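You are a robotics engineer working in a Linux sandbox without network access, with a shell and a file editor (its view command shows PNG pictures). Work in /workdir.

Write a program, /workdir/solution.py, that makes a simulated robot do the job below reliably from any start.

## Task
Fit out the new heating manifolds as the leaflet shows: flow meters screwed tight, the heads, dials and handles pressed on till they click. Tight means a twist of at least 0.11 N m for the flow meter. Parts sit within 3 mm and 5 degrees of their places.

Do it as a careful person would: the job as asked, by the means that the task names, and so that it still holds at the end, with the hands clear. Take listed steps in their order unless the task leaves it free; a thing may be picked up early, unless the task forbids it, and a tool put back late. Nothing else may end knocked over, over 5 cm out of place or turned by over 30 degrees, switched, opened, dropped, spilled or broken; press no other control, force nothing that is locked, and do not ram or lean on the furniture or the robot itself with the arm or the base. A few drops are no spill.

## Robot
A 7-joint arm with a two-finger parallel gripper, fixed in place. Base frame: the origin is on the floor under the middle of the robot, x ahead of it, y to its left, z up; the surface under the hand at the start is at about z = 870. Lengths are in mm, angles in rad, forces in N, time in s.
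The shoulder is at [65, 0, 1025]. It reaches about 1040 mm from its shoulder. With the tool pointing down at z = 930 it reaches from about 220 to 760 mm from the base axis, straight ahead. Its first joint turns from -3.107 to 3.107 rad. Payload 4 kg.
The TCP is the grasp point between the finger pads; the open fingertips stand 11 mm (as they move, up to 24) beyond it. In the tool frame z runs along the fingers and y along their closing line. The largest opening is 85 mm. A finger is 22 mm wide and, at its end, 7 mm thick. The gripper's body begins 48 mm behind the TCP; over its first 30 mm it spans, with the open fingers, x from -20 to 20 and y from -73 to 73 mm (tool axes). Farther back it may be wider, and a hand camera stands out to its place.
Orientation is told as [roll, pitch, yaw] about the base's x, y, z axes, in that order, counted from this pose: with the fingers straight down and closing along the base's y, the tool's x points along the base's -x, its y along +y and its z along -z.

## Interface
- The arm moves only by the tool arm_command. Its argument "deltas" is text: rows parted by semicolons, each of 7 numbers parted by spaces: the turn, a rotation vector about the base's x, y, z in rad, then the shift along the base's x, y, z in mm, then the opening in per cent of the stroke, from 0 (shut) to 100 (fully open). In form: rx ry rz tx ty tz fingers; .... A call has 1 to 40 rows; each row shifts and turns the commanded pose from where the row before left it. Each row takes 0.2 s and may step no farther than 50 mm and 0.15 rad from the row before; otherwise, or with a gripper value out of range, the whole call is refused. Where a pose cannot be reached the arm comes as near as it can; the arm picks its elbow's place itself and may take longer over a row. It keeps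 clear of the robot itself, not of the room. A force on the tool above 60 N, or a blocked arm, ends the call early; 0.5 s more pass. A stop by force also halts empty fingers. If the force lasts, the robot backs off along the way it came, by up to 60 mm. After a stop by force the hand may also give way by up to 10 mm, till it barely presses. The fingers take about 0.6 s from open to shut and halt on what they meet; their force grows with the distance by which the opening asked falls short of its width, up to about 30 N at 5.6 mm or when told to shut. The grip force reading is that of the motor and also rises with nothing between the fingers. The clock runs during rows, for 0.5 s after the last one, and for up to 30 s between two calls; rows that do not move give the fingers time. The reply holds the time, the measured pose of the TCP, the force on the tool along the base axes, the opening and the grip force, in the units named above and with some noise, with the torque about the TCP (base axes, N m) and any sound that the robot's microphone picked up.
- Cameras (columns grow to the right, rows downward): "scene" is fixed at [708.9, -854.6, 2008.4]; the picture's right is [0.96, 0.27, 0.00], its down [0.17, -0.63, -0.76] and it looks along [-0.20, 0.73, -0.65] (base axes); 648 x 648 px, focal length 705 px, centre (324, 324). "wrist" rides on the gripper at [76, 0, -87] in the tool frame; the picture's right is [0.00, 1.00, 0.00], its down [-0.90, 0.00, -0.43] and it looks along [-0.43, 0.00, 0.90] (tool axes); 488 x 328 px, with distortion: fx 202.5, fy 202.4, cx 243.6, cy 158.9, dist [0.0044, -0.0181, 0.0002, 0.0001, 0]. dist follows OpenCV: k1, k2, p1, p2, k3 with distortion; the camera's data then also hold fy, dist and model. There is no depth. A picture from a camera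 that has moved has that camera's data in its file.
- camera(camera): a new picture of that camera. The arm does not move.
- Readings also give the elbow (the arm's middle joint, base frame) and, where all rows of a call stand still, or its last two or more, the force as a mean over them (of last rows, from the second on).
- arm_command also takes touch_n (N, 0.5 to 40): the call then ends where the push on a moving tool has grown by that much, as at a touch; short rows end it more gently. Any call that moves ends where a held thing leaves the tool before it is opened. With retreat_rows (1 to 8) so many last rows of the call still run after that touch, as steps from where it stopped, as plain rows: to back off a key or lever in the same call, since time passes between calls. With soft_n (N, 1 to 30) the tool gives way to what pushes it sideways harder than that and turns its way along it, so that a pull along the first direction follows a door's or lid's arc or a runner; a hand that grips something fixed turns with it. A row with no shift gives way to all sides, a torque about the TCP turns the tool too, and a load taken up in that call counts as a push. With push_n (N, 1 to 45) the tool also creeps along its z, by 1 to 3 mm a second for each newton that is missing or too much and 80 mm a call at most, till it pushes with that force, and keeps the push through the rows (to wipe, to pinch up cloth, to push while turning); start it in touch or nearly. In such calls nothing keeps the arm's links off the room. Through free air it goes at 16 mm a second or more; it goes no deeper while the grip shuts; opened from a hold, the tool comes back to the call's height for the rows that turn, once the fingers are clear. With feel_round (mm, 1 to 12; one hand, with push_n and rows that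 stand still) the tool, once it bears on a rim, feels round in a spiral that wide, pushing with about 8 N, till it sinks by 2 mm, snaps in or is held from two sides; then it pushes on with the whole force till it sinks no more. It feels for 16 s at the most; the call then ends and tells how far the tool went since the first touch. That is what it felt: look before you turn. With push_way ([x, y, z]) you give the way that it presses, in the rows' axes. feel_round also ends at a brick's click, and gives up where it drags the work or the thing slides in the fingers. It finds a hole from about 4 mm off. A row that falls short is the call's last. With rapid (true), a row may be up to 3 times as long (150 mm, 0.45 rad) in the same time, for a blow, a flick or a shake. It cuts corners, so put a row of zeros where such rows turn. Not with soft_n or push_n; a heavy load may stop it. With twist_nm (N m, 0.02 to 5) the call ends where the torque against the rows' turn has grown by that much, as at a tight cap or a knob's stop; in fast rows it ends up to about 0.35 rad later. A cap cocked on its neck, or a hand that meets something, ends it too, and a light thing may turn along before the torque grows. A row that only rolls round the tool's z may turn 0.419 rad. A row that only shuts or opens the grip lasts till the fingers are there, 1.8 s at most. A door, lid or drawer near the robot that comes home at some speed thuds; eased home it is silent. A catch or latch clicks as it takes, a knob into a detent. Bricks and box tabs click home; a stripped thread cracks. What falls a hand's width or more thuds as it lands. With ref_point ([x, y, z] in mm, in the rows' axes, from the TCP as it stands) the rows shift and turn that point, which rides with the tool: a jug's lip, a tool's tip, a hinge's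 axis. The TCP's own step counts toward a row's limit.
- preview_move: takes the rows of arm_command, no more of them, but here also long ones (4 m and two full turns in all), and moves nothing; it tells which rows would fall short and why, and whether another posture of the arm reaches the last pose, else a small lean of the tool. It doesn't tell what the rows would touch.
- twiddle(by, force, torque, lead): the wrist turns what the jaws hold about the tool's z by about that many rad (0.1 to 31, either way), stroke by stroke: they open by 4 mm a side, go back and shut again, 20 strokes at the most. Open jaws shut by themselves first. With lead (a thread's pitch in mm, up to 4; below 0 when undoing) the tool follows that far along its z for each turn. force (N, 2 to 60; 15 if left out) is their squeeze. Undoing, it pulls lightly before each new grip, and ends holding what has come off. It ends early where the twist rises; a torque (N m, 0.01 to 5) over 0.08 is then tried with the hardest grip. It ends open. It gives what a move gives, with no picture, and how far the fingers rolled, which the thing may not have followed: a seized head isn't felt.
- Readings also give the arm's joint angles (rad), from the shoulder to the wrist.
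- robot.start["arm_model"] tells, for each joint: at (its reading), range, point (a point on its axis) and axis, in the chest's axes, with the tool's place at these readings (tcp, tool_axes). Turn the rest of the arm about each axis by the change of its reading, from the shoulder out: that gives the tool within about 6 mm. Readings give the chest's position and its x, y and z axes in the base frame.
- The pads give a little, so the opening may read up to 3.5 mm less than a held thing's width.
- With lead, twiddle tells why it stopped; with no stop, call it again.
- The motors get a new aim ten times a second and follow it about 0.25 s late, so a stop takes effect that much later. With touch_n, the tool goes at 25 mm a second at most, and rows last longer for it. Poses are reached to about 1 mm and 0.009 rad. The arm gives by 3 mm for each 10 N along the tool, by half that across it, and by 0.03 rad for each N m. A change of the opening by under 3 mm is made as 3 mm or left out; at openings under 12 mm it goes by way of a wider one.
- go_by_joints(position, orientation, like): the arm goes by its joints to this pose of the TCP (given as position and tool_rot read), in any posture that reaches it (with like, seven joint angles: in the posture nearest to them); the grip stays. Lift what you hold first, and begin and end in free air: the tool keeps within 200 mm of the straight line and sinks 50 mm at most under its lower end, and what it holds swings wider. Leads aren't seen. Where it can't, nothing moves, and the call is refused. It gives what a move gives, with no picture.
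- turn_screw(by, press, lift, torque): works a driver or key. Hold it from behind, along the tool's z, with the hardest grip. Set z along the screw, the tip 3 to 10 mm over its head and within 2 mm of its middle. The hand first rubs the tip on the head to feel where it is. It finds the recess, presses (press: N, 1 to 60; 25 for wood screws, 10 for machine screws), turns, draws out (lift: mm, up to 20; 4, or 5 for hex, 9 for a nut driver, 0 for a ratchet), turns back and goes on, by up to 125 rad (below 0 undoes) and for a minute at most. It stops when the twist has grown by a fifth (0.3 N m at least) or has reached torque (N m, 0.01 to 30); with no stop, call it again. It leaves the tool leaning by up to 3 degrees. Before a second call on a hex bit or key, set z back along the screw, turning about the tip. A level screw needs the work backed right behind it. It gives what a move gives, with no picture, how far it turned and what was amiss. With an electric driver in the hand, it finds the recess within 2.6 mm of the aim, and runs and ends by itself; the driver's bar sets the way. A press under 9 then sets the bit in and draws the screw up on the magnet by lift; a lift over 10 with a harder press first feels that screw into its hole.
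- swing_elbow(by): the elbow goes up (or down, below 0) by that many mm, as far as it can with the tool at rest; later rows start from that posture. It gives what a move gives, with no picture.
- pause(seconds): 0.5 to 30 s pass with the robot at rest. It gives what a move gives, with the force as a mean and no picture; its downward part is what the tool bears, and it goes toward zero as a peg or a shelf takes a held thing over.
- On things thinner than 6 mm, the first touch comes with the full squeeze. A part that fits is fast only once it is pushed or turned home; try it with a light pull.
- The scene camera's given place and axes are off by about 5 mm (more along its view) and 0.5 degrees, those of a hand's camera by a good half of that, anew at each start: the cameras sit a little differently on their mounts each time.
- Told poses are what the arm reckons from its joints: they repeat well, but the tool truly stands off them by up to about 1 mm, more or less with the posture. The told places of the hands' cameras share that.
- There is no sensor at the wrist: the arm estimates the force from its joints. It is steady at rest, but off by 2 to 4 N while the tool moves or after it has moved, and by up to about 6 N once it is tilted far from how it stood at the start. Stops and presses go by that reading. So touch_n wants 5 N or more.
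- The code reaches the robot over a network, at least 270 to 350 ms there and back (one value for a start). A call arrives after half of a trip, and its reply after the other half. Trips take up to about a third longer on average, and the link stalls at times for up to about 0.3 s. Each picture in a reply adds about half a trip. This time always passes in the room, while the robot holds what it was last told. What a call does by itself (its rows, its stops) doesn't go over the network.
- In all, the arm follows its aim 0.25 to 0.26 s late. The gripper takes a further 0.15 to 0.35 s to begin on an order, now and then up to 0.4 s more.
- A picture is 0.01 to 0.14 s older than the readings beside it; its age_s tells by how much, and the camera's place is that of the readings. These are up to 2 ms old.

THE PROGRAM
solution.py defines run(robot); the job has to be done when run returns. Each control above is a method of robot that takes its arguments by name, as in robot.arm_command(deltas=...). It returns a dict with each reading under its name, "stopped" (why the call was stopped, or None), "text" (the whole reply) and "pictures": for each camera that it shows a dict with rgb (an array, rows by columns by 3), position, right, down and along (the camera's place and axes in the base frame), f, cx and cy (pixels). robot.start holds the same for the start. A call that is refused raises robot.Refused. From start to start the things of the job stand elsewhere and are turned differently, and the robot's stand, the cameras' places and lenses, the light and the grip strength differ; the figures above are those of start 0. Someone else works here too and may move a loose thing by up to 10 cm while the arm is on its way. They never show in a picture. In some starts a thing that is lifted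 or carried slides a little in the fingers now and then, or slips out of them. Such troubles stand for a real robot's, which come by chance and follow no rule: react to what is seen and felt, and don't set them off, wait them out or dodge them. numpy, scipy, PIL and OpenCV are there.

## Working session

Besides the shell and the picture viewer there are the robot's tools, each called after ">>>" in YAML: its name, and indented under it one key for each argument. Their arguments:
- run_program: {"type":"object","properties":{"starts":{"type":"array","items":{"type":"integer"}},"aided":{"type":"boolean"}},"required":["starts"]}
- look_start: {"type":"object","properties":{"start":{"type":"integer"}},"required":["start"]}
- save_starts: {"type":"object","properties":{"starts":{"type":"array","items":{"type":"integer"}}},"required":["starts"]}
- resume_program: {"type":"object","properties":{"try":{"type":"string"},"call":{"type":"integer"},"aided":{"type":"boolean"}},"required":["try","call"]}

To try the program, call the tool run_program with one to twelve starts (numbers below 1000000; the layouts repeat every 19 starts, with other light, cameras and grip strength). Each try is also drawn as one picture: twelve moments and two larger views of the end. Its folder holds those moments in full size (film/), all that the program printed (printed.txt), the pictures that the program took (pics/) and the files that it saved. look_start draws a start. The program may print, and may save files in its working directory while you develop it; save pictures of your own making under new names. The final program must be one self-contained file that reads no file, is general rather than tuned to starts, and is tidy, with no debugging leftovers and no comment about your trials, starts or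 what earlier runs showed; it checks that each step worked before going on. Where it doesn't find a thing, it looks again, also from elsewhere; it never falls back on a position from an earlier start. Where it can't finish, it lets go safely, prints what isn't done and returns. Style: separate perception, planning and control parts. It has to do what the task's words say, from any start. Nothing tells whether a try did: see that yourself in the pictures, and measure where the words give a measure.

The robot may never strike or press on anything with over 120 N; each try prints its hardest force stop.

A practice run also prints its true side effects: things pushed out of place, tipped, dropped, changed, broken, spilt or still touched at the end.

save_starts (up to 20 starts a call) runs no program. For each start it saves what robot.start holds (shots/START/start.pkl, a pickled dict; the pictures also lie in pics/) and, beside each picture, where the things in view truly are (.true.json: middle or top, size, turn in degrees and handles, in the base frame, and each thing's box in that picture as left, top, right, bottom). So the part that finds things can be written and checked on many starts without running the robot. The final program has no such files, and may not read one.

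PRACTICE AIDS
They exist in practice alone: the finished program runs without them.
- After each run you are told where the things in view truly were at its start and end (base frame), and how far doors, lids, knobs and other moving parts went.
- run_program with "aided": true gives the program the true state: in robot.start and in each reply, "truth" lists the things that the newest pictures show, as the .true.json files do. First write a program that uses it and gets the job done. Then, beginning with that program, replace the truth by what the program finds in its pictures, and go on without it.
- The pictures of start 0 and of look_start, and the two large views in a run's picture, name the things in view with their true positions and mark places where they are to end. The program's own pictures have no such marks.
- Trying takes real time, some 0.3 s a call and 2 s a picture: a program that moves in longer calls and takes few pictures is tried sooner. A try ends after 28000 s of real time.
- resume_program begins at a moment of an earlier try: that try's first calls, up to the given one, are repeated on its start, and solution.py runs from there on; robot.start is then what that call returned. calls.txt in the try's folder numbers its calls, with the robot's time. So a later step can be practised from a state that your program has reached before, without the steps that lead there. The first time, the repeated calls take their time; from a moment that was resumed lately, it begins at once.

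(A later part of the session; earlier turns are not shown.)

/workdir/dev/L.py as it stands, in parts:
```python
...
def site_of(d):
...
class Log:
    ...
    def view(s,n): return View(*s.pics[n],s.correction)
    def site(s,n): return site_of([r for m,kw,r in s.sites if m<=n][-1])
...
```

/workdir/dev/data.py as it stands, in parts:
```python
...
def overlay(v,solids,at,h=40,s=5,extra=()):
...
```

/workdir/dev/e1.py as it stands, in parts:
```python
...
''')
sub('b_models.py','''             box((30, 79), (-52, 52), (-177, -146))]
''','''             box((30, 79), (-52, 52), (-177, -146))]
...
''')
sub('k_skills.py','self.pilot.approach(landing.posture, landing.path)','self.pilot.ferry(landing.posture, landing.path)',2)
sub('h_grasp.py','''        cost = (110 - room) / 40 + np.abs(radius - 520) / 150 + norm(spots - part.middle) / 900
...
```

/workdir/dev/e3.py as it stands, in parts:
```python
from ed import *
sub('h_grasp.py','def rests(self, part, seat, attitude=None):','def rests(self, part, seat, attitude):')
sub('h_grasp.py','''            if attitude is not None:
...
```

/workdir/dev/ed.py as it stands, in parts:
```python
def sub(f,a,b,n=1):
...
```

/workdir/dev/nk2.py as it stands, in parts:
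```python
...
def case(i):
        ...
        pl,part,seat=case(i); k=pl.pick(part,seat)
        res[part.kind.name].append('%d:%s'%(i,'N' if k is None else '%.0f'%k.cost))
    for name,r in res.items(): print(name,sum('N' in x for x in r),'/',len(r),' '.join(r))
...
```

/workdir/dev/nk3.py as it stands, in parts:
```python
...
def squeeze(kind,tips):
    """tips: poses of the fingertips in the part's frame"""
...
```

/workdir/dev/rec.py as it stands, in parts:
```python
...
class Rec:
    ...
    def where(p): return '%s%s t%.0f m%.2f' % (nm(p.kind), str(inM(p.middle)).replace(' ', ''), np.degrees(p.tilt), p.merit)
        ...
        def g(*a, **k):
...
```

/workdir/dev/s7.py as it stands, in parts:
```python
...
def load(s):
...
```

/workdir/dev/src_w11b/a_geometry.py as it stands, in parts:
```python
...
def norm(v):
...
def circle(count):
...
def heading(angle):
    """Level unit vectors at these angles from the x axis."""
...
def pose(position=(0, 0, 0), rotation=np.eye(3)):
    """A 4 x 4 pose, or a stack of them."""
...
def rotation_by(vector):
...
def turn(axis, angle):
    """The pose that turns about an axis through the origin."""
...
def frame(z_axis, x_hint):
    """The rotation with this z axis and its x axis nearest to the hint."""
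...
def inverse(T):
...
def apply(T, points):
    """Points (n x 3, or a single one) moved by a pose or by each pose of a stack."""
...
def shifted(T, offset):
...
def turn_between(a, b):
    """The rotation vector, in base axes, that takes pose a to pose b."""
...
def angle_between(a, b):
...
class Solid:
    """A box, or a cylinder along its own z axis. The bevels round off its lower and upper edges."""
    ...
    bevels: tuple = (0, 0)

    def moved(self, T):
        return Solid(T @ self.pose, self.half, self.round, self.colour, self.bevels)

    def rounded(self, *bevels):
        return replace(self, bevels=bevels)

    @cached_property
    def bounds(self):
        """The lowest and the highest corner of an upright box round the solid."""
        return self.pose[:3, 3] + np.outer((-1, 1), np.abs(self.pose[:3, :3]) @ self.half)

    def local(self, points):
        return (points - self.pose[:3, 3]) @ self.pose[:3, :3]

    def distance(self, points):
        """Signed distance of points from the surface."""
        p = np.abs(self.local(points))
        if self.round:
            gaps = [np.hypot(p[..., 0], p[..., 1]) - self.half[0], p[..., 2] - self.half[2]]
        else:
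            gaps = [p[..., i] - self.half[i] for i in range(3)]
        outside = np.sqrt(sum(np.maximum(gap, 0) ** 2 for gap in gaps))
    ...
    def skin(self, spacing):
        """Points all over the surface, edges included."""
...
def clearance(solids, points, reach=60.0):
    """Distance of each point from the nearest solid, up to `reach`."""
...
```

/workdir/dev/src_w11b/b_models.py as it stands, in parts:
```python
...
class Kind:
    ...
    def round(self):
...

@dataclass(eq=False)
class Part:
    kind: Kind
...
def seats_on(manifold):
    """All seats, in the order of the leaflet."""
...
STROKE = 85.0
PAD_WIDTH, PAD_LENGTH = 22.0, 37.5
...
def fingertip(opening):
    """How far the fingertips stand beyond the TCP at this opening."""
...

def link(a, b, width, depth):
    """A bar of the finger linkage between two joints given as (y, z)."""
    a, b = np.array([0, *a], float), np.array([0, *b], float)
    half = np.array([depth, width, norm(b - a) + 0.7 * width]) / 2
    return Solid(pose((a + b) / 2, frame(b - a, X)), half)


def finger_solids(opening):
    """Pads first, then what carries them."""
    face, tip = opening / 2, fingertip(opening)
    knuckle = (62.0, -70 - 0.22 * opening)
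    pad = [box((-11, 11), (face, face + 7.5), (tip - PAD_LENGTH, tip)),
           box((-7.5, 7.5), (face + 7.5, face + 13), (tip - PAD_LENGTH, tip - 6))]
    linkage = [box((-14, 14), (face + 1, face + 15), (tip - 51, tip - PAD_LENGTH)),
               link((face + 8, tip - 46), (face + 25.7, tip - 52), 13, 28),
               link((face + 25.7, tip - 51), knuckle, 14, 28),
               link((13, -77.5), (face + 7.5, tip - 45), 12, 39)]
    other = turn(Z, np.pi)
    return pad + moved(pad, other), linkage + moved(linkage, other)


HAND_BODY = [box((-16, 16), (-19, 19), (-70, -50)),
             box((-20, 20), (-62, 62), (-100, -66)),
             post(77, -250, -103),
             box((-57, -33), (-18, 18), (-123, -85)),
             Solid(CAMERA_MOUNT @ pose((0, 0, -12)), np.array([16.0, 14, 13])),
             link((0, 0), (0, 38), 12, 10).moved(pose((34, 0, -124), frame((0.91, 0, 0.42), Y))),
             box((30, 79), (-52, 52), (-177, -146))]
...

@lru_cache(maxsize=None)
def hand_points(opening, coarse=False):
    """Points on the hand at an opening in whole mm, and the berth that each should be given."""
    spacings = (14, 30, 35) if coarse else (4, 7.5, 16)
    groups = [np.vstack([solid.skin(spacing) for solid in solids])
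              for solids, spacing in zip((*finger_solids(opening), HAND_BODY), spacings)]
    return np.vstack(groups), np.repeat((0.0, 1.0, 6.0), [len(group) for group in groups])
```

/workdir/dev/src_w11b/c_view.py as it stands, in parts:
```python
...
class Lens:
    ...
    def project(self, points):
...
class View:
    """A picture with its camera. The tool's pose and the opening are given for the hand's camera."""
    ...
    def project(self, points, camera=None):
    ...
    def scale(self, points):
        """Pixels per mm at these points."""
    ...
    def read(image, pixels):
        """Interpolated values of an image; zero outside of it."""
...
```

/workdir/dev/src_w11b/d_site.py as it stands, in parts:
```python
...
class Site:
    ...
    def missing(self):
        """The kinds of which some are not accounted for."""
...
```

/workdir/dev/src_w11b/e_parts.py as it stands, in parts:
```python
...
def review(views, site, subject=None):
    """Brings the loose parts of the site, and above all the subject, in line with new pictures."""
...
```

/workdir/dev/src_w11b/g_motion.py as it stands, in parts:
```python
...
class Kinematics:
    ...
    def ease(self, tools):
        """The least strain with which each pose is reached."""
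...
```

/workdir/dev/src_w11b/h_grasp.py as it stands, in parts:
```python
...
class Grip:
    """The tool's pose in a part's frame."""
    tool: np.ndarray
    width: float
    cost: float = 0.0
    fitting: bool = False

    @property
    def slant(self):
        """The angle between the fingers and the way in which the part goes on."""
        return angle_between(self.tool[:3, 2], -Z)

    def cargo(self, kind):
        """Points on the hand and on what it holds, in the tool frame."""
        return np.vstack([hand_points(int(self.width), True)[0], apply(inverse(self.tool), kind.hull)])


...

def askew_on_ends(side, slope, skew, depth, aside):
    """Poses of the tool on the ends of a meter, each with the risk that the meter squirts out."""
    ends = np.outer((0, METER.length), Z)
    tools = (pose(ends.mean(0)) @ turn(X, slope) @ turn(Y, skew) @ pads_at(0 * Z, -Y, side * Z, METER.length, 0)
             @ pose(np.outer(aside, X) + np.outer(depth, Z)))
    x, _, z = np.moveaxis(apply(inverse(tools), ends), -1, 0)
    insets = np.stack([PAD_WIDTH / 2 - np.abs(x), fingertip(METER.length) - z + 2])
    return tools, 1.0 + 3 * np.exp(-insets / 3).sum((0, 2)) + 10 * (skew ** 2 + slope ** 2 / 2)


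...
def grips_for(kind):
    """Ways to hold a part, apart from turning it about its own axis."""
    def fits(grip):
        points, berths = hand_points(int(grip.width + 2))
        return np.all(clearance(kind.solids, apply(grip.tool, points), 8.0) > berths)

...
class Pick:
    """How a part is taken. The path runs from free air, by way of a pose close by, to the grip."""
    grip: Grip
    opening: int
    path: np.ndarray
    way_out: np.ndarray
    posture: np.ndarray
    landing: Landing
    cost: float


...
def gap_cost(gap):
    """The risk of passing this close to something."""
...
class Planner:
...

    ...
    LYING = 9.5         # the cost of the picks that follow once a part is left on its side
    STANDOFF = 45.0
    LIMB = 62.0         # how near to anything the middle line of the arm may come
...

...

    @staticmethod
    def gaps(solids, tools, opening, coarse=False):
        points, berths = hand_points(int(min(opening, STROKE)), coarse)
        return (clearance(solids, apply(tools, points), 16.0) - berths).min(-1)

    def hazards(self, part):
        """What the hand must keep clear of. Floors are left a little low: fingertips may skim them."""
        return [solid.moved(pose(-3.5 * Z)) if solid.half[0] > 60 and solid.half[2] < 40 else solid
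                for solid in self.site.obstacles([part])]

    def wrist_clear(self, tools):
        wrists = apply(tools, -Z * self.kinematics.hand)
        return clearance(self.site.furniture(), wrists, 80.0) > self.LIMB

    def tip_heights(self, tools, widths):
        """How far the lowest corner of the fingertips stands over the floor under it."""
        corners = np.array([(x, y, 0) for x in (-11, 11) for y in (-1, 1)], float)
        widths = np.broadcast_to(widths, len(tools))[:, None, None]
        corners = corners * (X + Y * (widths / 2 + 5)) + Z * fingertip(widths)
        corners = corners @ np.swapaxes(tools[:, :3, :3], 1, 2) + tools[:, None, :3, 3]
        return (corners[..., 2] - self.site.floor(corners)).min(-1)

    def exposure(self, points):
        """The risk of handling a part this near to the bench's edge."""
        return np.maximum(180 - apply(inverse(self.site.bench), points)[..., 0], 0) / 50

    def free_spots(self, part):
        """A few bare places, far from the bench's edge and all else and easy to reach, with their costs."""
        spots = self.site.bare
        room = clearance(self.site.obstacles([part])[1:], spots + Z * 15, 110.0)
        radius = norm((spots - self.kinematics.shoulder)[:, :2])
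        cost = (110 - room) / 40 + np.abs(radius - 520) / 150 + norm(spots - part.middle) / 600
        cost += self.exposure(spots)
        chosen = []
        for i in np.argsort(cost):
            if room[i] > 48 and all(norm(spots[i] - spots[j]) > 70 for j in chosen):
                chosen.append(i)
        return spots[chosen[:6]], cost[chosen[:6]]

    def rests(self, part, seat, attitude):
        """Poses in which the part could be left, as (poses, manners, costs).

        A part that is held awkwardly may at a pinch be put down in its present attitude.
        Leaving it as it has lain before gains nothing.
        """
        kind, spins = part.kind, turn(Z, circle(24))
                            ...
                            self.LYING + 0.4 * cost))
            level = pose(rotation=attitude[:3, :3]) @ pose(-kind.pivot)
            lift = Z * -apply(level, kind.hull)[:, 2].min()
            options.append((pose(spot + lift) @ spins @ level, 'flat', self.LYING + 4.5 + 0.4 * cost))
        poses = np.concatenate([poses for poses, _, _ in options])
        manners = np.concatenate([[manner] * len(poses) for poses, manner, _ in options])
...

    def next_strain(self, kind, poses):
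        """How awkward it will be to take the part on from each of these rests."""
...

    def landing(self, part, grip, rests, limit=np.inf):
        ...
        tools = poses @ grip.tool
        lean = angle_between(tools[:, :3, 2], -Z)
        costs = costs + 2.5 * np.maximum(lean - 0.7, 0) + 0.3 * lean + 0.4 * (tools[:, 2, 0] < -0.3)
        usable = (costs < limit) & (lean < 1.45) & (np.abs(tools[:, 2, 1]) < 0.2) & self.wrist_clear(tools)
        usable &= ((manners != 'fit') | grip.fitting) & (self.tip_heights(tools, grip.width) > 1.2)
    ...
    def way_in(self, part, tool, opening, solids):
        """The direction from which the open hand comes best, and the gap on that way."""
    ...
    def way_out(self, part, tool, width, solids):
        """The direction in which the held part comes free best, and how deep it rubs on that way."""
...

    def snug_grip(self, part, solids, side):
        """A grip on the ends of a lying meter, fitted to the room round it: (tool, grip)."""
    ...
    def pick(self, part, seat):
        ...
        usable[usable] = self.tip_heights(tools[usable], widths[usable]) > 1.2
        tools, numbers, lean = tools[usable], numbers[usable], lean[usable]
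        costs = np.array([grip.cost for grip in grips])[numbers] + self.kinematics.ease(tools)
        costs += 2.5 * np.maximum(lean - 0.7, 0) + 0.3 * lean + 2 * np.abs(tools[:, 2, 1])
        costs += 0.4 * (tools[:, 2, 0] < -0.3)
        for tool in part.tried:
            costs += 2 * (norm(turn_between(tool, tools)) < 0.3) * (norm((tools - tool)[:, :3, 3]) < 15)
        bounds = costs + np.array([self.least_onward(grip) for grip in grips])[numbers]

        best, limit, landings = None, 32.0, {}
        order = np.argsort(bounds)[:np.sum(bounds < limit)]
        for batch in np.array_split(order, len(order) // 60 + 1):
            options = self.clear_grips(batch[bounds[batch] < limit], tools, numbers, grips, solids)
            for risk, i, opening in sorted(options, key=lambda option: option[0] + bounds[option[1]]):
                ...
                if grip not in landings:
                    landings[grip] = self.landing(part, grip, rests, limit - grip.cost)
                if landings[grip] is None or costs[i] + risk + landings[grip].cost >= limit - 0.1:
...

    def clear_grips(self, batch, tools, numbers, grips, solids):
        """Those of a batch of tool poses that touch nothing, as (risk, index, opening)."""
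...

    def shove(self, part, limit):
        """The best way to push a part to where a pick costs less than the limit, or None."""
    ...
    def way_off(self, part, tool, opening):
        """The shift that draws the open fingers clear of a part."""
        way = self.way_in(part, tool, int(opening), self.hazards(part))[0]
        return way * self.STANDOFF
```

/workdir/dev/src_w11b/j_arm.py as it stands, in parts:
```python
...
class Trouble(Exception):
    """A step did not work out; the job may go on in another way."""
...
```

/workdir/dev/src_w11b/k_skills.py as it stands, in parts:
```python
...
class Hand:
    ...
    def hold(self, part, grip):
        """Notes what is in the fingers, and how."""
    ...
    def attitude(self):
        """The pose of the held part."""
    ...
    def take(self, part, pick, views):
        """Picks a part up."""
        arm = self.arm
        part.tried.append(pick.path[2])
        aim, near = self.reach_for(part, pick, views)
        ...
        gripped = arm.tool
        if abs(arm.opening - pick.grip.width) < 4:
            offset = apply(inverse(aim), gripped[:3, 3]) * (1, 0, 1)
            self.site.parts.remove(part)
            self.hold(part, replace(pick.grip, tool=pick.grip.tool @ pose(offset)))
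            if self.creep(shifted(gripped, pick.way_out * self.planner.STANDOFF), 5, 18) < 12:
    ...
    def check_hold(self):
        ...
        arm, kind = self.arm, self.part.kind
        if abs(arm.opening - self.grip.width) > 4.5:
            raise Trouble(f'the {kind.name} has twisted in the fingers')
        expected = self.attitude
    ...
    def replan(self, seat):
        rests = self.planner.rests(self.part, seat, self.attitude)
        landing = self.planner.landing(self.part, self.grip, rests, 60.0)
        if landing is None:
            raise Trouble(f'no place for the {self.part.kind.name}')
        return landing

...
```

```bash
cd /workdir/dev; export OMP_NUM_THREADS=1; cat > e9.py <<'E'
from ed import sub
import re
# hand table
sub('b_models.py','''def link(a, b, width, depth):
    """A bar of the finger linkage between two joints given as (y, z)."""
    a, b = np.array([0, *a], float), np.array([0, *b], float)
    half = np.array([depth, width, norm(b - a) + 0.7 * width]) / 2
    return Solid(pose((a + b) / 2, frame(b - a, X)), half)''','''def link(a, b, size):
    """A bar of the finger linkage between two joints given as (y, z)."""
    a, b = np.array([0, *a], float), np.array([0, *b], float)
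    return Solid(pose((a + b) / 2, frame(b - a, X)), np.array(size) / 2)''')
sub('b_models.py','''tip - 52), 13, 28)''','''tip - 52), (28, 13, 28))''')
sub('b_models.py','''knuckle, 14, 28)''','''knuckle, (28, 14, 62))''')
sub('b_models.py','''tip - 45), 12, 39)''','''tip - 45), (39, 12, 65.5))''')
sub('b_models.py','''link((0, 0), (0, 38), 12, 10)''','''link((0, 0), (0, 38), (10, 12, 46))''')
s=open('src/b_models.py').read(); i=s.index('@lru_cache(maxsize=None)\ndef hand_points')
open('src/b_models.py','w').write(s[:i]+'''@lru_cache(maxsize=None)
def hand_skins(coarse):
    spacings, skins = (14, 30, 35) if coarse else (4, 7.5, 16), []
    for opening in range(int(STROKE) + 1):
        groups = [np.vstack([solid.skin(spacing) for solid in solids])
                  for solids, spacing in zip((*finger_solids(opening), HAND_BODY), spacings)]
        skins.append(np.vstack(groups))
    return np.array(skins), np.repeat((0.0, 1.0, 6.0), [len(group) for group in groups])


def hand_points(opening, coarse=False):
    """Points on the hand at an opening, or at each of several, and the berth that each should be given."""
    skins, berths = hand_skins(coarse)
    return skins[np.int32(np.minimum(opening, STROKE))], berths
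''')
sub('b_models.py','''    @cached_property
    def patches(self):
        """Middles, normals''','''    @cached_property
    def fine_skin(self):
        points = np.vstack([solid.skin(2.5) for solid in self.solids])
        return points[clearance(self.solids, points) > -0.3]

    @cached_property
    def patches(self):
        """Middles, normals''')
f='h_grasp.py'
sub(f,'''    """The tool's pose in a part's frame."""''','''    """The tool's pose in a part's frame. A rough grip will only do to move the part elsewhere."""''')
sub(f,'''    fitting: bool = False

''','''    fitting: bool = False
    rough: bool = False

''')
sub(f,'hand_points(int(self.width), True)','hand_points(self.width, True)')
sub(f,'hand_points(int(grip.width + 2))','hand_points(grip.width + 2)')
sub(f,'hand_points(int(min(opening, STROKE)), coarse)','hand_points(opening, coarse)')
sub(f,'self.way_in(part, tool, int(opening), ','self.way_in(part, tool, opening, ')
s=open('src/'+f).read()
a,b=s.index('def askew_on_ends'),s.index('@lru_cache(maxsize=None)\ndef grips_for')
s=s[:a]+s[b:]
a=s.index('@dataclass(eq=False)\nclass Landing')
s=s[:a]+'''def squeeze(kind, tips):
    """How the pads would close on a part, for poses of the fingertips in the part's frame.

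    Returns the tool's poses, centred on what lies between the pads, the widths, and the risks
    that the part wedges out at an edge of the pads or twists between them.
    """
    x, y, z = np.moveaxis(np.float32(apply(inverse(tips), kind.fine_skin)), -1, 0)
    inset = np.minimum(np.minimum(-z, PAD_LENGTH + z), PAD_WIDTH / 2 - np.abs(x))

    def extent(across, margin=0):
        return np.array([np.where(inset > margin, side * across, -50).max(-1) for side in (1, -1)])

    ends = extent(y)
    widths = np.clip(ends.sum(0), 4, STROKE - 6)
    wedge, shallow = (np.maximum(widths - extent(y, margin).sum(0), 0) / (2 * margin) for margin in (3, 7))
    twist = 4 * (1 - np.min([extent(y + lever / 4).sum(0) for lever in (x, -x, z, -z)], 0) / widths)
    risks = 12 * wedge ** 1.5 + 2 * np.minimum(shallow, 1) + 14 * np.maximum(twist + 0.15, 0) ** 2
    centring = np.outer((ends[0] - ends[1]) / 2, Y) - np.outer(fingertip(widths), Z)
    return tips @ pose(centring), widths, np.minimum(risks, 60)


def least(cost, starts, spread, rounds, count=36):
    """For each start, a state of low cost near it, found by drawing ever closer round the best so far."""
    random, states = np.random.default_rng(0), starts[:, None]
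    for step in range(rounds):
        noise = random.normal(size=(len(starts), count, len(spread))) * spread * 0.75 ** step
        states = np.hstack([states, states[:, np.arange(count) % states.shape[1]] + noise])
        costs = cost(states.reshape(-1, len(spread))).reshape(len(starts), -1)
        states = np.take_along_axis(states, np.argsort(costs)[:, :5, None], 1)
    return states[np.argsort(costs.min(1)), 0]


'''+s[a:]
a,b=s.index('    def snug_grip'),s.index('        lean = angle_between(tools[:, :3, 2], -Z)\n        usable = (lean < 1.2)')
s=s[:a]+'''    @staticmethod
    def neat_grips(part):
        """Grips, poses of the tool, and for each pose the number of its grip."""
        grips = grips_for(part.kind)
        spins = part.pose @ turn(Z, circle(36 if part.kind.round else 2))
        tools = (spins[:, None] @ np.array([grip.tool for grip in grips])).reshape(-1, 4, 4)
        level = np.flatnonzero(np.abs(tools[:, 2, 1]) < 0.5)
        return grips, tools[level], level % len(grips)

    def rough_grips(self, part):
        """Like `neat_grips`, for grips of any shape that are fitted to the room round a part."""
        solids = [solid for solid in self.hazards(part) if solid.distance(part.middle) < 250]
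        above = pose(apply(part.pose, Z * part.kind.length / 2), frame(-Z, self.site.manifold[:3, 0]))
        spread = np.array([0.25, 0.25, 0.3, 6, 6])

        def grips_at(states):
            lean, spin, reach = states[:, :3] * (1, 1, 0), states[:, 2], states[:, 3:] @ np.array([X, Z])
            return squeeze(part.kind, inverse(part.pose) @ above @ pose(rotation=rotation_by(lean))
                           @ turn(Z, spin) @ pose(reach))

        def cost(states, coarse=True):
            held, widths, risks = grips_at(states)
            tools = part.pose @ held
            gaps = np.min([self.gaps(solids, tools, widths + 6, coarse),
                           self.gaps(solids, tools @ pose(-14 * Z), widths + 6, True),
                           2 * self.gaps(part.solids, tools, widths + 6, coarse) - 1], 0)
            return (risks + 6 * np.exp(-np.maximum(gaps, 0) / 2.2) + 4 * np.maximum(0.7 - gaps, 0)
                    + 5 * np.maximum(2 - self.tip_heights(tools, widths), 0)
                    + np.minimum(self.strain(part, tools), 30))

        draws = np.random.default_rng(len(part.tried)).normal(size=(10, 70, 5)) * 1.4 * spread
        draws[..., 2] = circle(700).reshape(10, 70)
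        states = np.array([group[np.argmin(cost(group))] for group in draws])
        states = least(cost, least(cost, states, spread, 3)[:5], 0.5 * spread, 3)
        held, widths, risks = grips_at(least(partial(cost, coarse=False), states[:3], 0.25 * spread, 5))
        grips = [Grip(*grip, rough=True) for grip in zip(held, widths, risks)]
        return grips, part.pose @ held, np.arange(len(grips))

    def strain(self, part, tools):
        """What speaks against taking a part with the tool in each of these poses, whatever the grip."""
        lean = angle_between(tools[:, :3, 2], -Z)
        costs = self.kinematics.ease(tools) + 2.5 * np.maximum(lean - 0.7, 0) + 0.3 * lean
        costs += 2 * np.abs(tools[:, 2, 1]) + 0.4 * (tools[:, 2, 0] < -0.3)
        for tool in part.tried:
            costs += 2 * (norm(turn_between(tool, tools)) < 0.3) * (norm((tools - tool)[:, :3, 3]) < 15)
        return costs

    def pick(self, part, seat):
        """The best way to take a part on toward its seat (or, with none, out of the way), or None."""
        rests = self.rests(part, seat)
        best = self.best_pick(part, *self.neat_grips(part), lambda grip: rests, self.HOPELESS)
        limit = best.cost if best else self.HOPELESS
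        if limit > self.TOPPLED + 4:
            return self.best_pick(part, *self.rough_grips(part), partial(self.dumps, part), limit) or best
        return best

    def best_pick(self, part, grips, tools, numbers, rests_for, limit):
        """The best pick among these that costs less than the limit, or None."""
        solids = self.hazards(part)
'''+s[b:]
open('src/'+f,'w').write(s)
sub(f,'''        lean = angle_between(tools[:, :3, 2], -Z)
        usable = (lean < 1.2) & (np.abs(tools[:, 2, 1]) < 0.5) & self.wrist_clear(tools)
''','''        usable = (angle_between(tools[:, :3, 2], -Z) < 1.2) & self.wrist_clear(tools)
''')
sub(f,'''        tools, numbers, lean = tools[usable], numbers[usable], lean[usable]
        costs = np.array([grip.cost for grip in grips])[numbers] + self.kinematics.ease(tools)
        costs += 2.5 * np.maximum(lean - 0.7, 0) + 0.3 * lean + 2 * np.abs(tools[:, 2, 1])
        costs += 0.4 * (tools[:, 2, 0] < -0.3)
        for tool in part.tried:
            costs += 2 * (norm(turn_between(tool, tools)) < 0.3) * (norm((tools - tool)[:, :3, 3]) < 15)
''','''        tools, numbers, widths = tools[usable], numbers[usable], widths[usable]
        costs = np.array([grip.cost for grip in grips])[numbers] + self.strain(part, tools)
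''')
sub(f,'''        best, limit, landings = None, 32.0, {}''','''        best, landings = None, {}''')
sub(f,'''self.clear_grips(batch[bounds[batch] < limit], tools, numbers, grips, solids)''','''self.clear_grips(batch[bounds[batch] < limit], tools, widths, solids)''')
sub(f,'''self.landing(part, grip, rests, limit - grip.cost)''','''self.landing(part, grip, rests_for(grip), limit - grip.cost)''')
s=open('src/'+f).read(); a,b=s.index('    def clear_grips'),s.index('    def shove(self')
s=s[:a]+'''    def clear_grips(self, batch, tools, widths, solids):
        """Those of a batch of tool poses that touch nothing, as (risk, index, opening)."""
        options = []
        batch = batch[self.gaps(solids, tools[batch], widths[batch], True) > 0]
        shut = self.gaps(solids, tools[batch], widths[batch])
        batch, shut = batch[shut > 0.3], shut[shut > 0.3]
        for play, risk in ((16, 0.0), (9, 0.5), (5, 1.8)):
            openings = np.minimum(np.ceil(widths[batch]) + play, STROKE)
            risks = risk + gap_cost(np.minimum(shut, self.gaps(solids, tools[batch], openings)))
            options += [option for option in zip(risks, batch, openings) if np.isfinite(option[0])]
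            batch, shut = batch[risks > risk + 0.6], shut[risks > risk + 0.6]
        return options

'''+s[b:]
open('src/'+f,'w').write(s)
sub(f,'    opening: int\n','    opening: float\n')
sub(f,'''    STANDOFF = 45.0''','''    TOPPLED = 11.5      # the same for a part that is let go anyhow
    HOPELESS = 36.0
    STANDOFF = 45.0''')
sub(f,'''    def rests(self, part, seat, attitude):
        """Poses in which the part could be left, as (poses, manners, costs).

        A part that is held awkwardly may at a pinch be put down in its present attitude.
        Leaving it as it has lain before gains nothing.
        """''','''    def rests(self, part, seat):
        """Where the part could be left, as (poses, manners, costs). To lie as before gains it nothing."""''')
sub(f,'''            level = pose(rotation=attitude[:3, :3]) @ pose(-kind.pivot)
            lift = Z * -apply(level, kind.hull)[:, 2].min()
            options.append((pose(spot + lift) @ spins @ level, 'flat', self.LYING + 4.5 + 0.4 * cost))
''','')
sub(f,'''    def next_strain(self''','''    def dumps(self, part, grip):
        """Like `rests`, for a part held in any attitude: it is let go low over a bare spot."""
        spots, costs = self.free_spots(part)
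        tools = pose(rotation=frame(-Z, heading(circle(12))))[:, None] @ turn(Y, np.linspace(-0.8, 0.8, 5))
        tools = tools.reshape(-1, 4, 4)
        tools[:, 2, 3] = 2 - apply(tools, grip.cargo(part.kind))[..., 2].min(1)
        poses = tools @ inverse(grip.tool)
        costs = self.TOPPLED + 0.4 * costs[:, None] + apply(poses, part.kind.pivot)[:, 2] / 25
        return shifted(poses, spots[:, None]).reshape(-1, 4, 4), np.full(costs.size, 'flat'), costs.ravel()

    def next_strain(self''')
f='k_skills.py'
sub(f,'''        if abs(arm.opening - pick.grip.width) < 4:
            offset = apply(inverse(aim), gripped[:3, 3]) * (1, 0, 1)
            self.site.parts.remove(part)
            self.hold(part, replace(pick.grip, tool=pick.grip.tool @ pose(offset)))''','''        if (3.5 if grip.rough else grip.width - 4) < arm.opening < grip.width + 4:
            grip = replace(grip, tool=grip.tool @ pose(apply(inverse(aim), gripped[:3, 3]) * (1, 0, 1)))
            self.site.parts.remove(part)
            self.hold(part, grip)''')
sub(f,'''        arm = self.arm
        part.tried.append''','''        arm, grip = self.arm, pick.grip
        part.tried.append''')
sub(f,'''        if abs(arm.opening - self.grip.width) > 4.5:
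            raise Trouble''','''        if self.grip.rough:
            return
        if abs(arm.opening - self.grip.width) > 4.5:
            self.hold(self.part, replace(self.grip, width=arm.opening, fitting=False, rough=True))
            raise Trouble''')
sub(f,'''        rests = self.planner.rests(self.part, seat, self.attitude)
        landing = self.planner.landing(self.part, self.grip, rests, 60.0)
        if landing is None:
            raise Trouble(f'no place for the {self.part.kind.name}')
        return landing''','''        part, grip, planner = self.part, self.grip, self.planner
        landing = None if grip.rough else planner.landing(part, grip, planner.rests(part, seat), 25.0)
        landing = landing or planner.landing(part, grip, planner.dumps(part, grip), 60.0)
        if landing is None:
            raise Trouble(f'no place for the {part.kind.name}')
        return landing''')
E
python e9.py; sed -n 1,28p src/a_geometry.py; grep -n "hand_points(round" src/*.py
```

```text
"""Fits out a pair of heating manifolds in the order of their leaflet.

Valve inserts and then heads go on the return bar, flow meters on the flow bar,
and last come the dials and the handles, red for flow and blue for return.
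A part that does not lie ready for a grip from above is first stood up on the
bench or in the drilled block. Lengths are in mm, angles in rad, forces in N.

Parts of the program: geometry, models, perception, planning, control, the job.
"""
import itertools
from contextlib import suppress
from dataclasses import dataclass, field, replace
from functools import cached_property, lru_cache

import cv2
import numpy as np
from scipy import ndimage
from scipy.linalg import block_diag
from scipy.optimize import least_squares
from scipy.spatial.transform import Rotation

# =============================================================================
# Geometry
# =============================================================================

X, Y, Z = np.eye(3)


src/j_arm.py:131:        return hand_points(round(self.arm.asked), True)[0] if self.cargo is None else self.cargo
```

```bash
cd /workdir/dev; export OMP_NUM_THREADS=1; sed -i 's/from functools import cached_property, lru_cache/from functools import cached_property, lru_cache, partial/' src/a_geometry.py; sed -i 's/hand_points(round(self.arm.asked), True)/hand_points(self.arm.asked, True)/' src/j_arm.py; python build.py; sed -i "s/'%.0f'%k.cost/'%.0f'%k.cost+('r%.0f'%k.grip.cost if k.grip.rough else '')/" nk2.py; (python nk2.py "range(0,155,2)" > o1.txt 2>&1 &) ; python nk2.py "range(1,155,2)"; sleep 20; cat o1.txt
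```

```text
valve insert 4 / 20 1:16r0 3:17r0 5:24r2 7:N 9:26r4 11:20r1 13:24r3 15:19r0 17:N 19:17r2 21:15r0 23:19r1 25:21r0 27:15r1 29:N 31:15r0 33:15 35:8 37:N 39:21r4
valve head 0 / 12 41:17r0 43:13 45:11 47:14r0 49:15r0 51:13r0 53:12 55:16r1 57:15r0 59:15r0 61:1 63:14r0
flow meter 0 / 15 65:21r2 67:21r3 69:14r0 71:22r3 73:13 75:23r2 77:25r7 79:20r0 81:18r2 83:14r0 85:22r2 87:19r3 89:24r3 91:15r0 93:23r3
red dial 0 / 15 95:11 97:6 99:20r2 101:9 103:13r0 105:8 107:13r0 109:5 111:13r0 113:15r0 115:12 117:22r2 119:15r0 121:13r0 123:13r0
red handle 1 / 15 125:18r3 127:14r0 129:21r3 131:20r3 133:15 135:15r0 137:19r0 139:14r0 141:19r1 143:21r2 145:N 147:17r1 149:19r1 151:18r2 153:18r3
110.5453143119812
valve insert 3 / 20 0:24r3 2:24r4 4:19r0 6:17r0 8:N 10:16r1 12:23r3 14:24r3 16:N 18:23r0 20:32r6 22:19r1 24:23r2 26:19r0 28:11 30:16r0 32:N 34:25r5 36:17r2 38:21r3
valve head 0 / 13 40:1 42:7 44:1 46:15r0 48:14r0 50:15r0 52:12 54:15r0 56:13 58:15r0 60:16r1 62:17r0 64:16r1
flow meter 0 / 15 66:14 68:11 70:16 72:20r2 74:22r5 76:18r1 78:18r3 80:30r6 82:20r2 84:20r0 86:6 88:21r2 90:21r1 92:15r1 94:13
red dial 0 / 15 96:17r1 98:7 100:14r0 102:17r0 104:17r0 106:14r0 108:17r0 110:16r1 112:14r0 114:13r0 116:14r0 118:17r1 120:21r5 122:6 124:19r1
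red handle 2 / 15 126:5 128:22r2 130:14r0 132:17r2 134:19r3 136:15r0 138:16r0 140:23r5 142:15r0 144:N 146:N 148:22r2 150:14r0 152:21r4 154:14r0
105.95102071762085
```

```bash
cd /workdir/dev; export OMP_NUM_THREADS=1; sed -i 's/default_rng(len(part.tried))/default_rng(part.setbacks)/' src/h_grasp.py; python build.py; cat > nk4.py <<'E'
from nk2 import *
for i in eval(sys.argv[1]):
    pl,part,seat=case(i); Mi=inverse(pl.site.manifold); S=pl.hazards(part); out=[]
    for sb in range(3):
        part.setbacks=sb; t=time.time(); grips,tools,_=pl.rough_grips(part); g=grips[0]
        out.append('r%.1f w%.0f g%.1f/%.1f z%s'%(g.cost,g.width,pl.gaps(S,tools[0],np.ceil(g.width)+5),pl.way_in(part,tools[0],np.ceil(g.width)+5,S)[1],(Mi@tools[0])[:2,2].round(1)))
    print(i,apply(Mi,part.middle).round(),(Mi@part.pose)[:3,2].round(1),' | '.join(out),'%.1fs'%(time.time()-t))
E
python nk4.py "(7,8,16,17,29,32,37,20,144,145,146,80)"
```

```text
7 [ -11. -187.   33.] [-0.3  0.   0.9] r0.3 w22 g3.1/3.2 z[-0.2 -0.1] | r0.2 w23 g2.7/2.7 z[-0.2 -0.1] | r0.0 w22 g2.8/2.8 z[-0.2 -0.1] 0.6s
8 [ -10. -174.   23.] [-0.3 -0.9  0.1] r0.4 w37 g1.1/1.1 z[-0.1  0.1] | r0.8 w37 g1.2/1.3 z[-0.1  0.2] | r0.7 w37 g1.1/1.1 z[-0.2  0.1] 0.6s
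16 [   3. -209.   24.] [0.8 0.5 0.2] r5.6 w26 g1.3/1.3 z[-0.1 -0. ] | r5.2 w26 g0.9/1.2 z[-0.1 -0. ] | r5.5 w26 g1.3/1.3 z[-0.1 -0. ] 0.6s
17 [ -7. -63.  23.] [ 0.4 -0.9  0. ] r3.1 w27 g1.4/1.7 z[-0.1 -0.2] | r3.3 w35 g1.3/1.7 z[-0.1  0.1] | r3.7 w35 g1.8/2.1 z[-0. -0.] 0.5s
29 [   4. -158.   27.] [-0.6  0.2 -0.8] r2.9 w22 g0.7/0.7 z[-0.   0.1] | r3.2 w23 g1.1/1.3 z[ 0. -0.] | r3.4 w22 g0.7/0.7 z[-0.   0.1] 0.5s
32 [  -0. -158.   23.] [0.9 0.3 0. ] r4.0 w24 g1.3/1.3 z[-0.  0.] | r3.4 w24 g1.3/1.5 z[-0.  0.] | r2.6 w23 g1.0/1.0 z[-0.1 -0. ] 0.6s
37 [   9. -111.   24.] [1.  0.2 0.2] r1.4 w16 g0.7/0.9 z[-0.1 -0.1] | r2.3 w16 g1.0/1.0 z[-0.1 -0.1] | r1.7 w17 g0.6/0.4 z[-0.1 -0. ] 0.7s
20 [   4. -161.   23.] [ 0.7 -0.7  0.1] r6.3 w27 g0.7/0.8 z[-0.1  0.2] | r4.6 w28 g0.4/0.4 z[-0. -0.] | r1.5 w22 g-3.3/-3.2 z[-0.   0.2] 0.9s
144 [ -0. -63.  21.] [ 0.8 -0.5 -0. ] r2.3 w47 g-0.4/0.3 z[0.  0.2] | r13.4 w10 g-1.0/-0.4 z[-0.1 -0.5] | r2.9 w27 g1.4/1.4 z[-0.1  0.1] 1.0s
145 [  -3. -201.   20.] [ 0.1  1.  -0. ] r3.6 w19 g-0.6/-0.6 z[-0.1  0.3] | r3.1 w17 g1.0/1.6 z[-0.1 -0. ] | r2.4 w17 g0.3/0.8 z[-0.1  0. ] 1.0s
146 [  -8. -163.   20.] [-1.  0.  0.] r2.6 w39 g-1.4/-1.1 z[-0.  -0.1] | r2.1 w22 g0.2/0.2 z[-0.1  0. ] | r2.5 w39 g-0.6/-0.3 z[-0.   0.1] 1.2s
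80 [  -6. -210.   33.] [0.6 0.5 0.6] r6.2 w18 g1.3/1.8 z[ 0.1 -0.3] | r1.9 w33 g1.2/1.7 z[-0.1  0. ] | r0.7 w33 g1.6/1.6 z[-0.1  0. ] 0.9s
```

```bash
cd /workdir/dev; export OMP_NUM_THREADS=1; cat > nk5.py <<'E'
from nk2 import *
for i in eval(sys.argv[1]):
    pl,part,seat=case(i); S=pl.hazards(part)
    grips,tools,_=pl.rough_grips(part); g=grips[0]; w=np.array([x.width for x in grips])
    l=pl.landing(part,g,pl.dumps(part,g),60)
    print(i,'tip %.1f'%pl.tip_heights(tools,w)[0],'strain %.1f'%pl.strain(part,tools)[0],'land',l and round(l.cost,1),np.round(pl.clear_grips(np.arange(1),tools,w,S),1).tolist(),'out',np.round(pl.way_out(part,tools[0],g.width,S)[1],1),'shut %.1f'%pl.gaps(S,tools[0],g.width))
E
python nk5.py "(7,8,16,17,29,32,37)"
```

```text
7 tip 15.9 strain 0.2 land 12.7 [] out 1.4 shut 0.2
8 tip 2.5 strain 0.3 land 12.9 [] out 1.5 shut -1.7
16 tip 5.6 strain 0.1 land 12.9 [] out 0.9 shut 0.3
17 tip 8.6 strain 0.4 land 12.4 [] out 0.9 shut 0.3
29 tip 4.8 strain 0.2 land 12.6 [] out 0.5 shut -0.6
32 tip 6.1 strain 0.2 land 12.8 [] out 0.8 shut -0.1
37 tip 2.4 strain 0.2 land 12.6 [] out 2.1 shut -0.7
```

```bash
cd /workdir/dev; export OMP_NUM_THREADS=1; python - <<'E'
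from ed import sub
sub('h_grasp.py','''            gaps = np.min([self.gaps(solids, tools, widths + 6, coarse),
''','''            gaps = np.min([self.gaps(solids, tools, widths, coarse) + 0.3,
                           self.gaps(solids, tools, widths + 6, coarse),
''')
sub('h_grasp.py','''states[:3], 0.25 * spread, 5))''','''states[:4], 0.3 * spread, 6))''')
E
python build.py; (python nk2.py "list(range(0,40,2))+list(range(66,95,2))+list(range(126,155,2))" > o1.txt 2>&1 &) ; python nk2.py "list(range(1,40,2))+list(range(65,95,2))+list(range(125,155,2))"; sleep 8; cat o1.txt
```

```text
valve insert 0 / 20 1:16r0 3:17r0 5:23r2 7:17r0 9:27r5 11:19r1 13:24r4 15:19r0 17:22r3 19:17r2 21:15r0 23:19r1 25:20r3 27:16r1 29:22r3 31:15r0 33:15 35:8 37:25r3 39:21r2
flow meter 0 / 15 65:22r4 67:21r3 69:14r0 71:21r3 73:13 75:22r2 77:24r6 79:18r0 81:17r1 83:14r0 85:22r3 87:18r2 89:22r1 91:16r1 93:22r3
red handle 1 / 15 125:19r3 127:14r0 129:21r3 131:20r2 133:15 135:15r0 137:19r2 139:14r0 141:19r0 143:21r2 145:N 147:18r1 149:19r1 151:18r2 153:18r2
92.44843602180481
valve insert 1 / 20 0:24r4 2:24r4 4:20r1 6:17r0 8:23r2 10:16r0 12:22r3 14:23r0 16:25r5 18:21r1 20:N 22:19r1 24:22r3 26:20r1 28:11 30:16r0 32:22r3 34:24r6 36:18r1 38:21r3
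flow meter 0 / 15 66:14 68:11 70:16 72:19r2 74:23r6 76:18r1 78:18r3 80:24r4 82:20r2 84:20r0 86:6 88:19r2 90:21r1 92:15r1 94:13
red handle 2 / 15 126:5 128:22r2 130:14r0 132:17r3 134:17r3 136:15r0 138:16r0 140:21r4 142:15r1 144:N 146:N 148:22r3 150:14r0 152:20r5 154:14r0
89.86932587623596
```

```bash
cd /workdir/dev; export OMP_NUM_THREADS=1; cat > pp1.py <<'E'
from L import *
import gc
# collects looks at parts that lie on the manifolds: python pp1.py OUT tag...
out=[]
for tag in sys.argv[2:]:
    L=Log(tag); Mi=inverse(L.sites[0][2]['M']); seats=seats_on(np.eye(4)); done=[]
    homes=np.array([apply(s.pose,Z*s.kind.length/2) for s in seats]); first=L.sites[0][0]
    early=[apply(Mi,t['centre']) for k in L.pics if k<=first for t in L.calls[k][2].get('truth') or [] if 'centre' in t]
    for j,(n,kw,r) in enumerate(L.sites):
        if kw['tag'] not in('round','inspect','search'): continue
        end=next((m for m,k2,_ in L.sites[j+1:] if m>n),1e9); ks=[k for k in L.pics if n<k<=end][:4]
        for t in [t for k in ks[:2] for t in L.calls[k][2].get('truth') or [] if 'centre' in t]:
            w=[x for x in('insert','head','meter','dial','handle') if x in t['name']]; p=apply(Mi,t['centre'])
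            if not w or abs(p[0])>70 or not -295<p[1]<110 or 'tilt' not in t: continue
            if t['tilt']<5 and norm(homes-p).min()<7 or norm(np.array(early)-p).min()<2: continue
            if sum(norm(p-q)<2 and tg==kw['tag'] for q,tg in done)>=1: continue
            v=L.view(ks[0]); px=v.project(np.array(t['centre']))
            if norm(px-(244,160))>130 or v.scale(np.array(t['centre']))<0.7: continue
            done.append((p,kw['tag'])); out.append(dict(tag=tag,n=n,how=kw['tag'],word=w[0],truth=t,site=r,pics=[L.pics[k] for k in ks],correction=L.correction))
    del L; gc.collect()
pickle.dump(out,open(sys.argv[1],'wb')); print(len(out))
E
python pp1.py props26.pkl 26_1 26_2 26_3 26_6 26_7 26_8 26_9 26_10; ls -la props26.pkl
cat > pp2.py <<'E'
from L import *
C=pickle.load(open(sys.argv[1],'rb')); ims=[]; tot=np.zeros(2); t0=time.time(); lines=[]
for i in eval(sys.argv[2]) if len(sys.argv)>2 else range(len(C)):
    c=C[i]; t=c['truth']; ctr=np.array(t['centre']); res=[]
    for j,k in enumerate((1,len(c['pics']))):
        if j and k==1: tot[1]+=good; break
        site=site_of(c['site']); Mi=inverse(site.manifold)
        site.parts=[p for p in site.parts if p.fitted or (norm((p.middle-ctr)[:2])>90 and p.merit>0.62)]
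        for s in site.seats: s.visited=c['word'] in s.kind.name
        while not any(c['word'] in k_.name for k_ in site.missing()):
            x=[p for p in site.loose if c['word'] in p.kind.name] or [p for p in site.parts if c['word'] in p.kind.name]
            x=min(x,key=lambda p:norm(p.middle-ctr)); site.parts.remove(x)
            for s in site.seats:
                if s.part is x: s.part=None
        old=list(site.parts); views=[View(*p,c['correction']) for p in c['pics'][:k]]; review(views,site)
        new=[p for p in site.parts if p not in old]; mid=lambda p:apply(p.pose,Z*p.kind.length/2)
        p=min([p for p in new if c['word'] in p.kind.name and norm(mid(p)-ctr)<90],key=lambda p:norm(mid(p)-ctr),default=None)
        good=bool(p and norm(mid(p)-ctr)<3.5 and abs(np.degrees(p.tilt)-t['tilt'])<10); tot[j]+=good
        res.append(('ok%.1f'%p.merit if good else '-' if p is None else 'e%.0f t%.0f m%.2f'%(norm(mid(p)-ctr),np.degrees(p.tilt),p.merit))+''.join('+%s%.2f'%(q.kind.name.split()[1][:2],q.merit) for q in new if q is not p and abs(apply(Mi,q.middle)[0])<90))
    if not good or any('+' in r or 'ok' not in r for r in res): print(i,c['tag'],c['n'],c['word'],apply(Mi,ctr).round().astype(int),t['tilt'],k,' | '.join(res))
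    if os.environ.get('SHOW'): ims+=[overlay(v,p.solids if p else [],ctr,45,4) for v in (views*2)[:2]]
print(tot,len(C),'%.0fs'%(time.time()-t0))
if ims:
    while len(ims)%4: ims.append(ims[0]*0)
    cv2.imwrite('a.png',np.vstack([np.hstack(ims[i:i+4]) for i in range(0,len(ims),4)]))
E
python pp2.py props26.pkl
```

```text
103
-rw-r--r-- 1 agent agent 93715043 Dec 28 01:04 props26.pkl
0 26_1 302 insert [   6 -217   23] 90 1 e1 t79 m0.91
1 26_1 304 insert [   6 -217   23] 90 2 e4 t79 m0.61 | e2 t79 m0.58
2 26_1 321 insert [   6 -217   23] 90 4 e3 t79 m0.80+he0.45 | e5 t80 m0.70
3 26_1 449 head [ 43 -89 101] 15 4 -+in0.81 | e7 t8 m0.45+in0.76
4 26_1 549 head [ 36 -86 100] 20 4 e66 t168 m0.37+in0.86 | -+in0.70
5 26_1 679 head [  1 -79  72] 85 4 -+in0.62 | -+in0.69
6 26_1 687 head [  1 -79  72] 85 1 -
7 26_1 727 head [  43 -138  101] 13 4 -+in0.63 | e8 t8 m0.45+in0.70
8 26_1 735 head [  43 -138  101] 13 1 e3 t0 m0.41+in0.70
9 26_1 916 head [  1 -41  67] 64 1 -
10 26_1 918 head [  1 -41  67] 64 1 -
11 26_1 1158 insert [  10 -219   23] 79 1 -+me0.78
13 26_1 1160 insert [  10 -219   23] 79 1 -+me0.64
15 26_1 1179 insert [  12 -220   23] 79 2 e4 t79 m0.60+me0.77 | ok0.5+me0.70
16 26_1 1179 meter [ -10 -207   25] 98 2 ok0.8+in0.60 | ok0.7+in0.49
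17 26_1 1768 insert [  11 -220   23] 79 4 ok0.9 | e5 t79 m0.38
18 26_2 319 head [ 48 -75 100] 22 4 -+di0.42 | -
19 26_2 368 head [ 30 -89 103] 29 4 - | -
20 26_2 466 head [   2 -112   65] 137 4 e26 t170 m0.45 | -
21 26_2 645 head [   3 -112   65] 137 2 e29 t180 m0.53+he0.86 | e56 t0 m0.80
22 26_2 1172 meter [ -9 -32  35] 108 1 e23 t99 m0.74
23 26_2 1276 meter [  0 -42  34] 118 2 e9 t99 m0.71 | ok0.8
24 26_2 1350 head [   1 -112   69] 124 1 e46 t90 m0.47
25 26_2 1506 meter [-41   0  89] 5 2 -+me0.84 | -+he0.81+me0.84+ha0.92+me0.37
26 26_2 1511 meter [-41   0  89] 5 2 -+me1.00 | -+me1.00
27 26_2 1732 head [   1 -112   69] 124 2 -+he0.38 | -
31 26_3 1217 meter [-6 88 28] 180 1 -+di0.94
32 26_3 1433 handle [46 83 82] 61 1 -
34 26_6 272 insert [  -9 -175   23] 78 1 e4 t79 m0.62
36 26_6 439 head [ 48 -85 101] 16 4 -+in0.58 | e2 t5 m0.48+in0.59
37 26_6 488 head [ 48 -85 101] 16 1 -+di0.58+in0.57
38 26_6 1092 meter [-10  97  25] 46 4 -+di0.54+ha0.46 | -+di0.80+me0.86+in0.46
39 26_6 1192 meter [-10  97  25] 46 1 -+di0.89+ha0.47
41 26_6 1425 handle [-3 38 20] 90 2 ok0.9+in0.39 | ok0.9+in0.41
42 26_6 1446 handle [-20  86  20] 90 2 ok0.9+di0.53 | ok0.9+di0.74
43 26_7 126 insert [ 37 -82  87] 77 4 - | -
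44 26_7 168 insert [ 34 -83  86] 47 1 -+di0.38
45 26_7 296 insert [ 35 -87  86] 49 1 -
46 26_7 314 insert [ 35 -87  86] 49 1 -
47 26_7 398 insert [  44 -187   87] 20 4 - | -
48 26_7 427 insert [  44 -187   87] 20 2 -+in0.56 | -+in0.56
49 26_7 586 insert [  43 -190   86] 43 2 e67 t79 m0.72+he0.58 | -
50 26_7 586 insert [  33 -157   74] 0 2 e69 t79 m0.72+he0.58 | -
51 26_7 593 insert [  43 -190   86] 43 1 e84 t79 m0.94+in0.95
52 26_7 593 insert [  33 -157   74] 0 1 e56 t79 m0.94+in0.95
53 26_7 739 insert [  31 -160   74] 1 4 e87 t79 m0.74 | e86 t79 m0.53
54 26_7 739 insert [  -7 -102   27] 129 4 e4 t79 m0.74 | e4 t79 m0.53
55 26_7 739 head [  46 -127   96] 16 4 -+in0.74 | e4 t4 m0.48+in0.53
56 26_7 748 insert [  31 -160   74] 1 2 e86 t79 m0.76 | e86 t79 m0.76
57 26_7 748 insert [  -7 -102   27] 129 2 e4 t79 m0.76 | e4 t79 m0.76
58 26_7 748 head [  46 -127   96] 16 2 -+in0.76 | -+in0.76
59 26_7 769 insert [   1 -165   22] 78 4 e6 t79 m0.76+in0.69 | e64 t79 m0.62
60 26_7 922 head [   3 -202   61] 128 4 e34 t90 m0.45+he0.87+di0.42 | e59 t4 m0.79
61 26_7 931 insert [   1 -165   22] 78 1 e64 t79 m0.82+he0.49
62 26_7 931 head [   3 -202   61] 128 1 e34 t90 m0.49+he0.85+di0.48+in0.71
63 26_7 963 head [  41 -190   97] 21 4 e82 t90 m0.47 | -
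64 26_7 1067 head [   3 -202   61] 128 4 e30 t90 m0.38 | -
65 26_7 1171 head [  41 -190   97] 21 1 -
66 26_7 2074 insert [   1 -165   22] 78 4 e65 t79 m0.69 | e64 t79 m0.41
67 26_7 2108 insert [  -7 -102   27] 129 4 e6 t79 m0.55 | e3 t78 m0.45
68 26_8 180 insert [   8 -107   23] 90 1 e6 t79 m0.91
69 26_8 228 insert [   8 -107   23] 90 2 e2 t79 m0.64 | e16 t79 m0.46
70 26_8 456 insert [   8 -107   23] 90 4 e6 t79 m0.71 | e9 t79 m0.60
71 26_8 530 head [ 44 -88 101] 17 4 - | e7 t8 m0.48+in0.60
72 26_8 968 head [ 44 -83 102] 5 1 ok0.9+me0.96+in0.62
73 26_8 968 meter [   5 -155   45] 0 1 ok1.0+in0.62
74 26_8 970 head [ 44 -83 102] 5 1 ok0.9+me0.92+in0.48
75 26_8 970 meter [   5 -155   45] 0 1 ok0.9+he0.40+in0.48
77 26_9 521 head [ 39 -89 101] 19 4 - | -
78 26_9 625 head [ -1 -45  42] 74 1 e5 t90 m0.43
79 26_9 744 head [ -1 -45  42] 74 3 e10 t87 m0.63 | ok0.9
80 26_9 797 head [  1 -46  41] 74 1 e9 t87 m0.57+me0.90
81 26_9 797 meter [  -4 -123   25] 97 1 ok0.9+he0.57
82 26_9 800 meter [  -4 -123   25] 97 1 ok0.8+he0.47
83 26_9 802 head [  1 -46  41] 74 1 e12 t90 m0.62
84 26_9 1179 meter [-1  9 28] 180 1 -+di0.84+me0.84+he0.54
85 26_9 1255 meter [-41   0  89] 1 1 -+he0.67+me0.85
86 26_9 1257 meter [-41   0  89] 1 1 -+he0.68+me0.91
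87 26_9 1323 handle [-2 90 27] 71 4 e11 t90 m0.47 | e3 t88 m0.56+in0.66
88 26_9 1331 handle [-2 90 27] 71 2 e7 t90 m0.57 | e3 t85 m0.70
94 26_10 218 insert [ -3 -55  21] 78 1 e6 t79 m0.63+di0.53
95 26_10 263 insert [ -3 -55  21] 78 1 e8 t79 m0.47
96 26_10 337 insert [ -6 -66  21] 90 2 e3 t79 m0.75 | e3 t79 m0.69
97 26_10 417 insert [ -6 -66  21] 90 4 e9 t0 m0.43 | e3 t79 m0.77
98 26_10 417 head [ 36 -87  99] 19 4 -+in0.43 | -+in0.77
99 26_10 622 head [ 36 -87  98] 18 1 -+in0.56
100 26_10 640 head [ 40 -74  99] 20 4 -+in0.84 | -+in0.76
101 26_10 722 head [ 40 -74  99] 20 1 -
102 26_10 1077 meter [12 24 23] 46 1 -+di0.95+me0.76+me0.81+he0.37
[24. 26.] 103 236s
```

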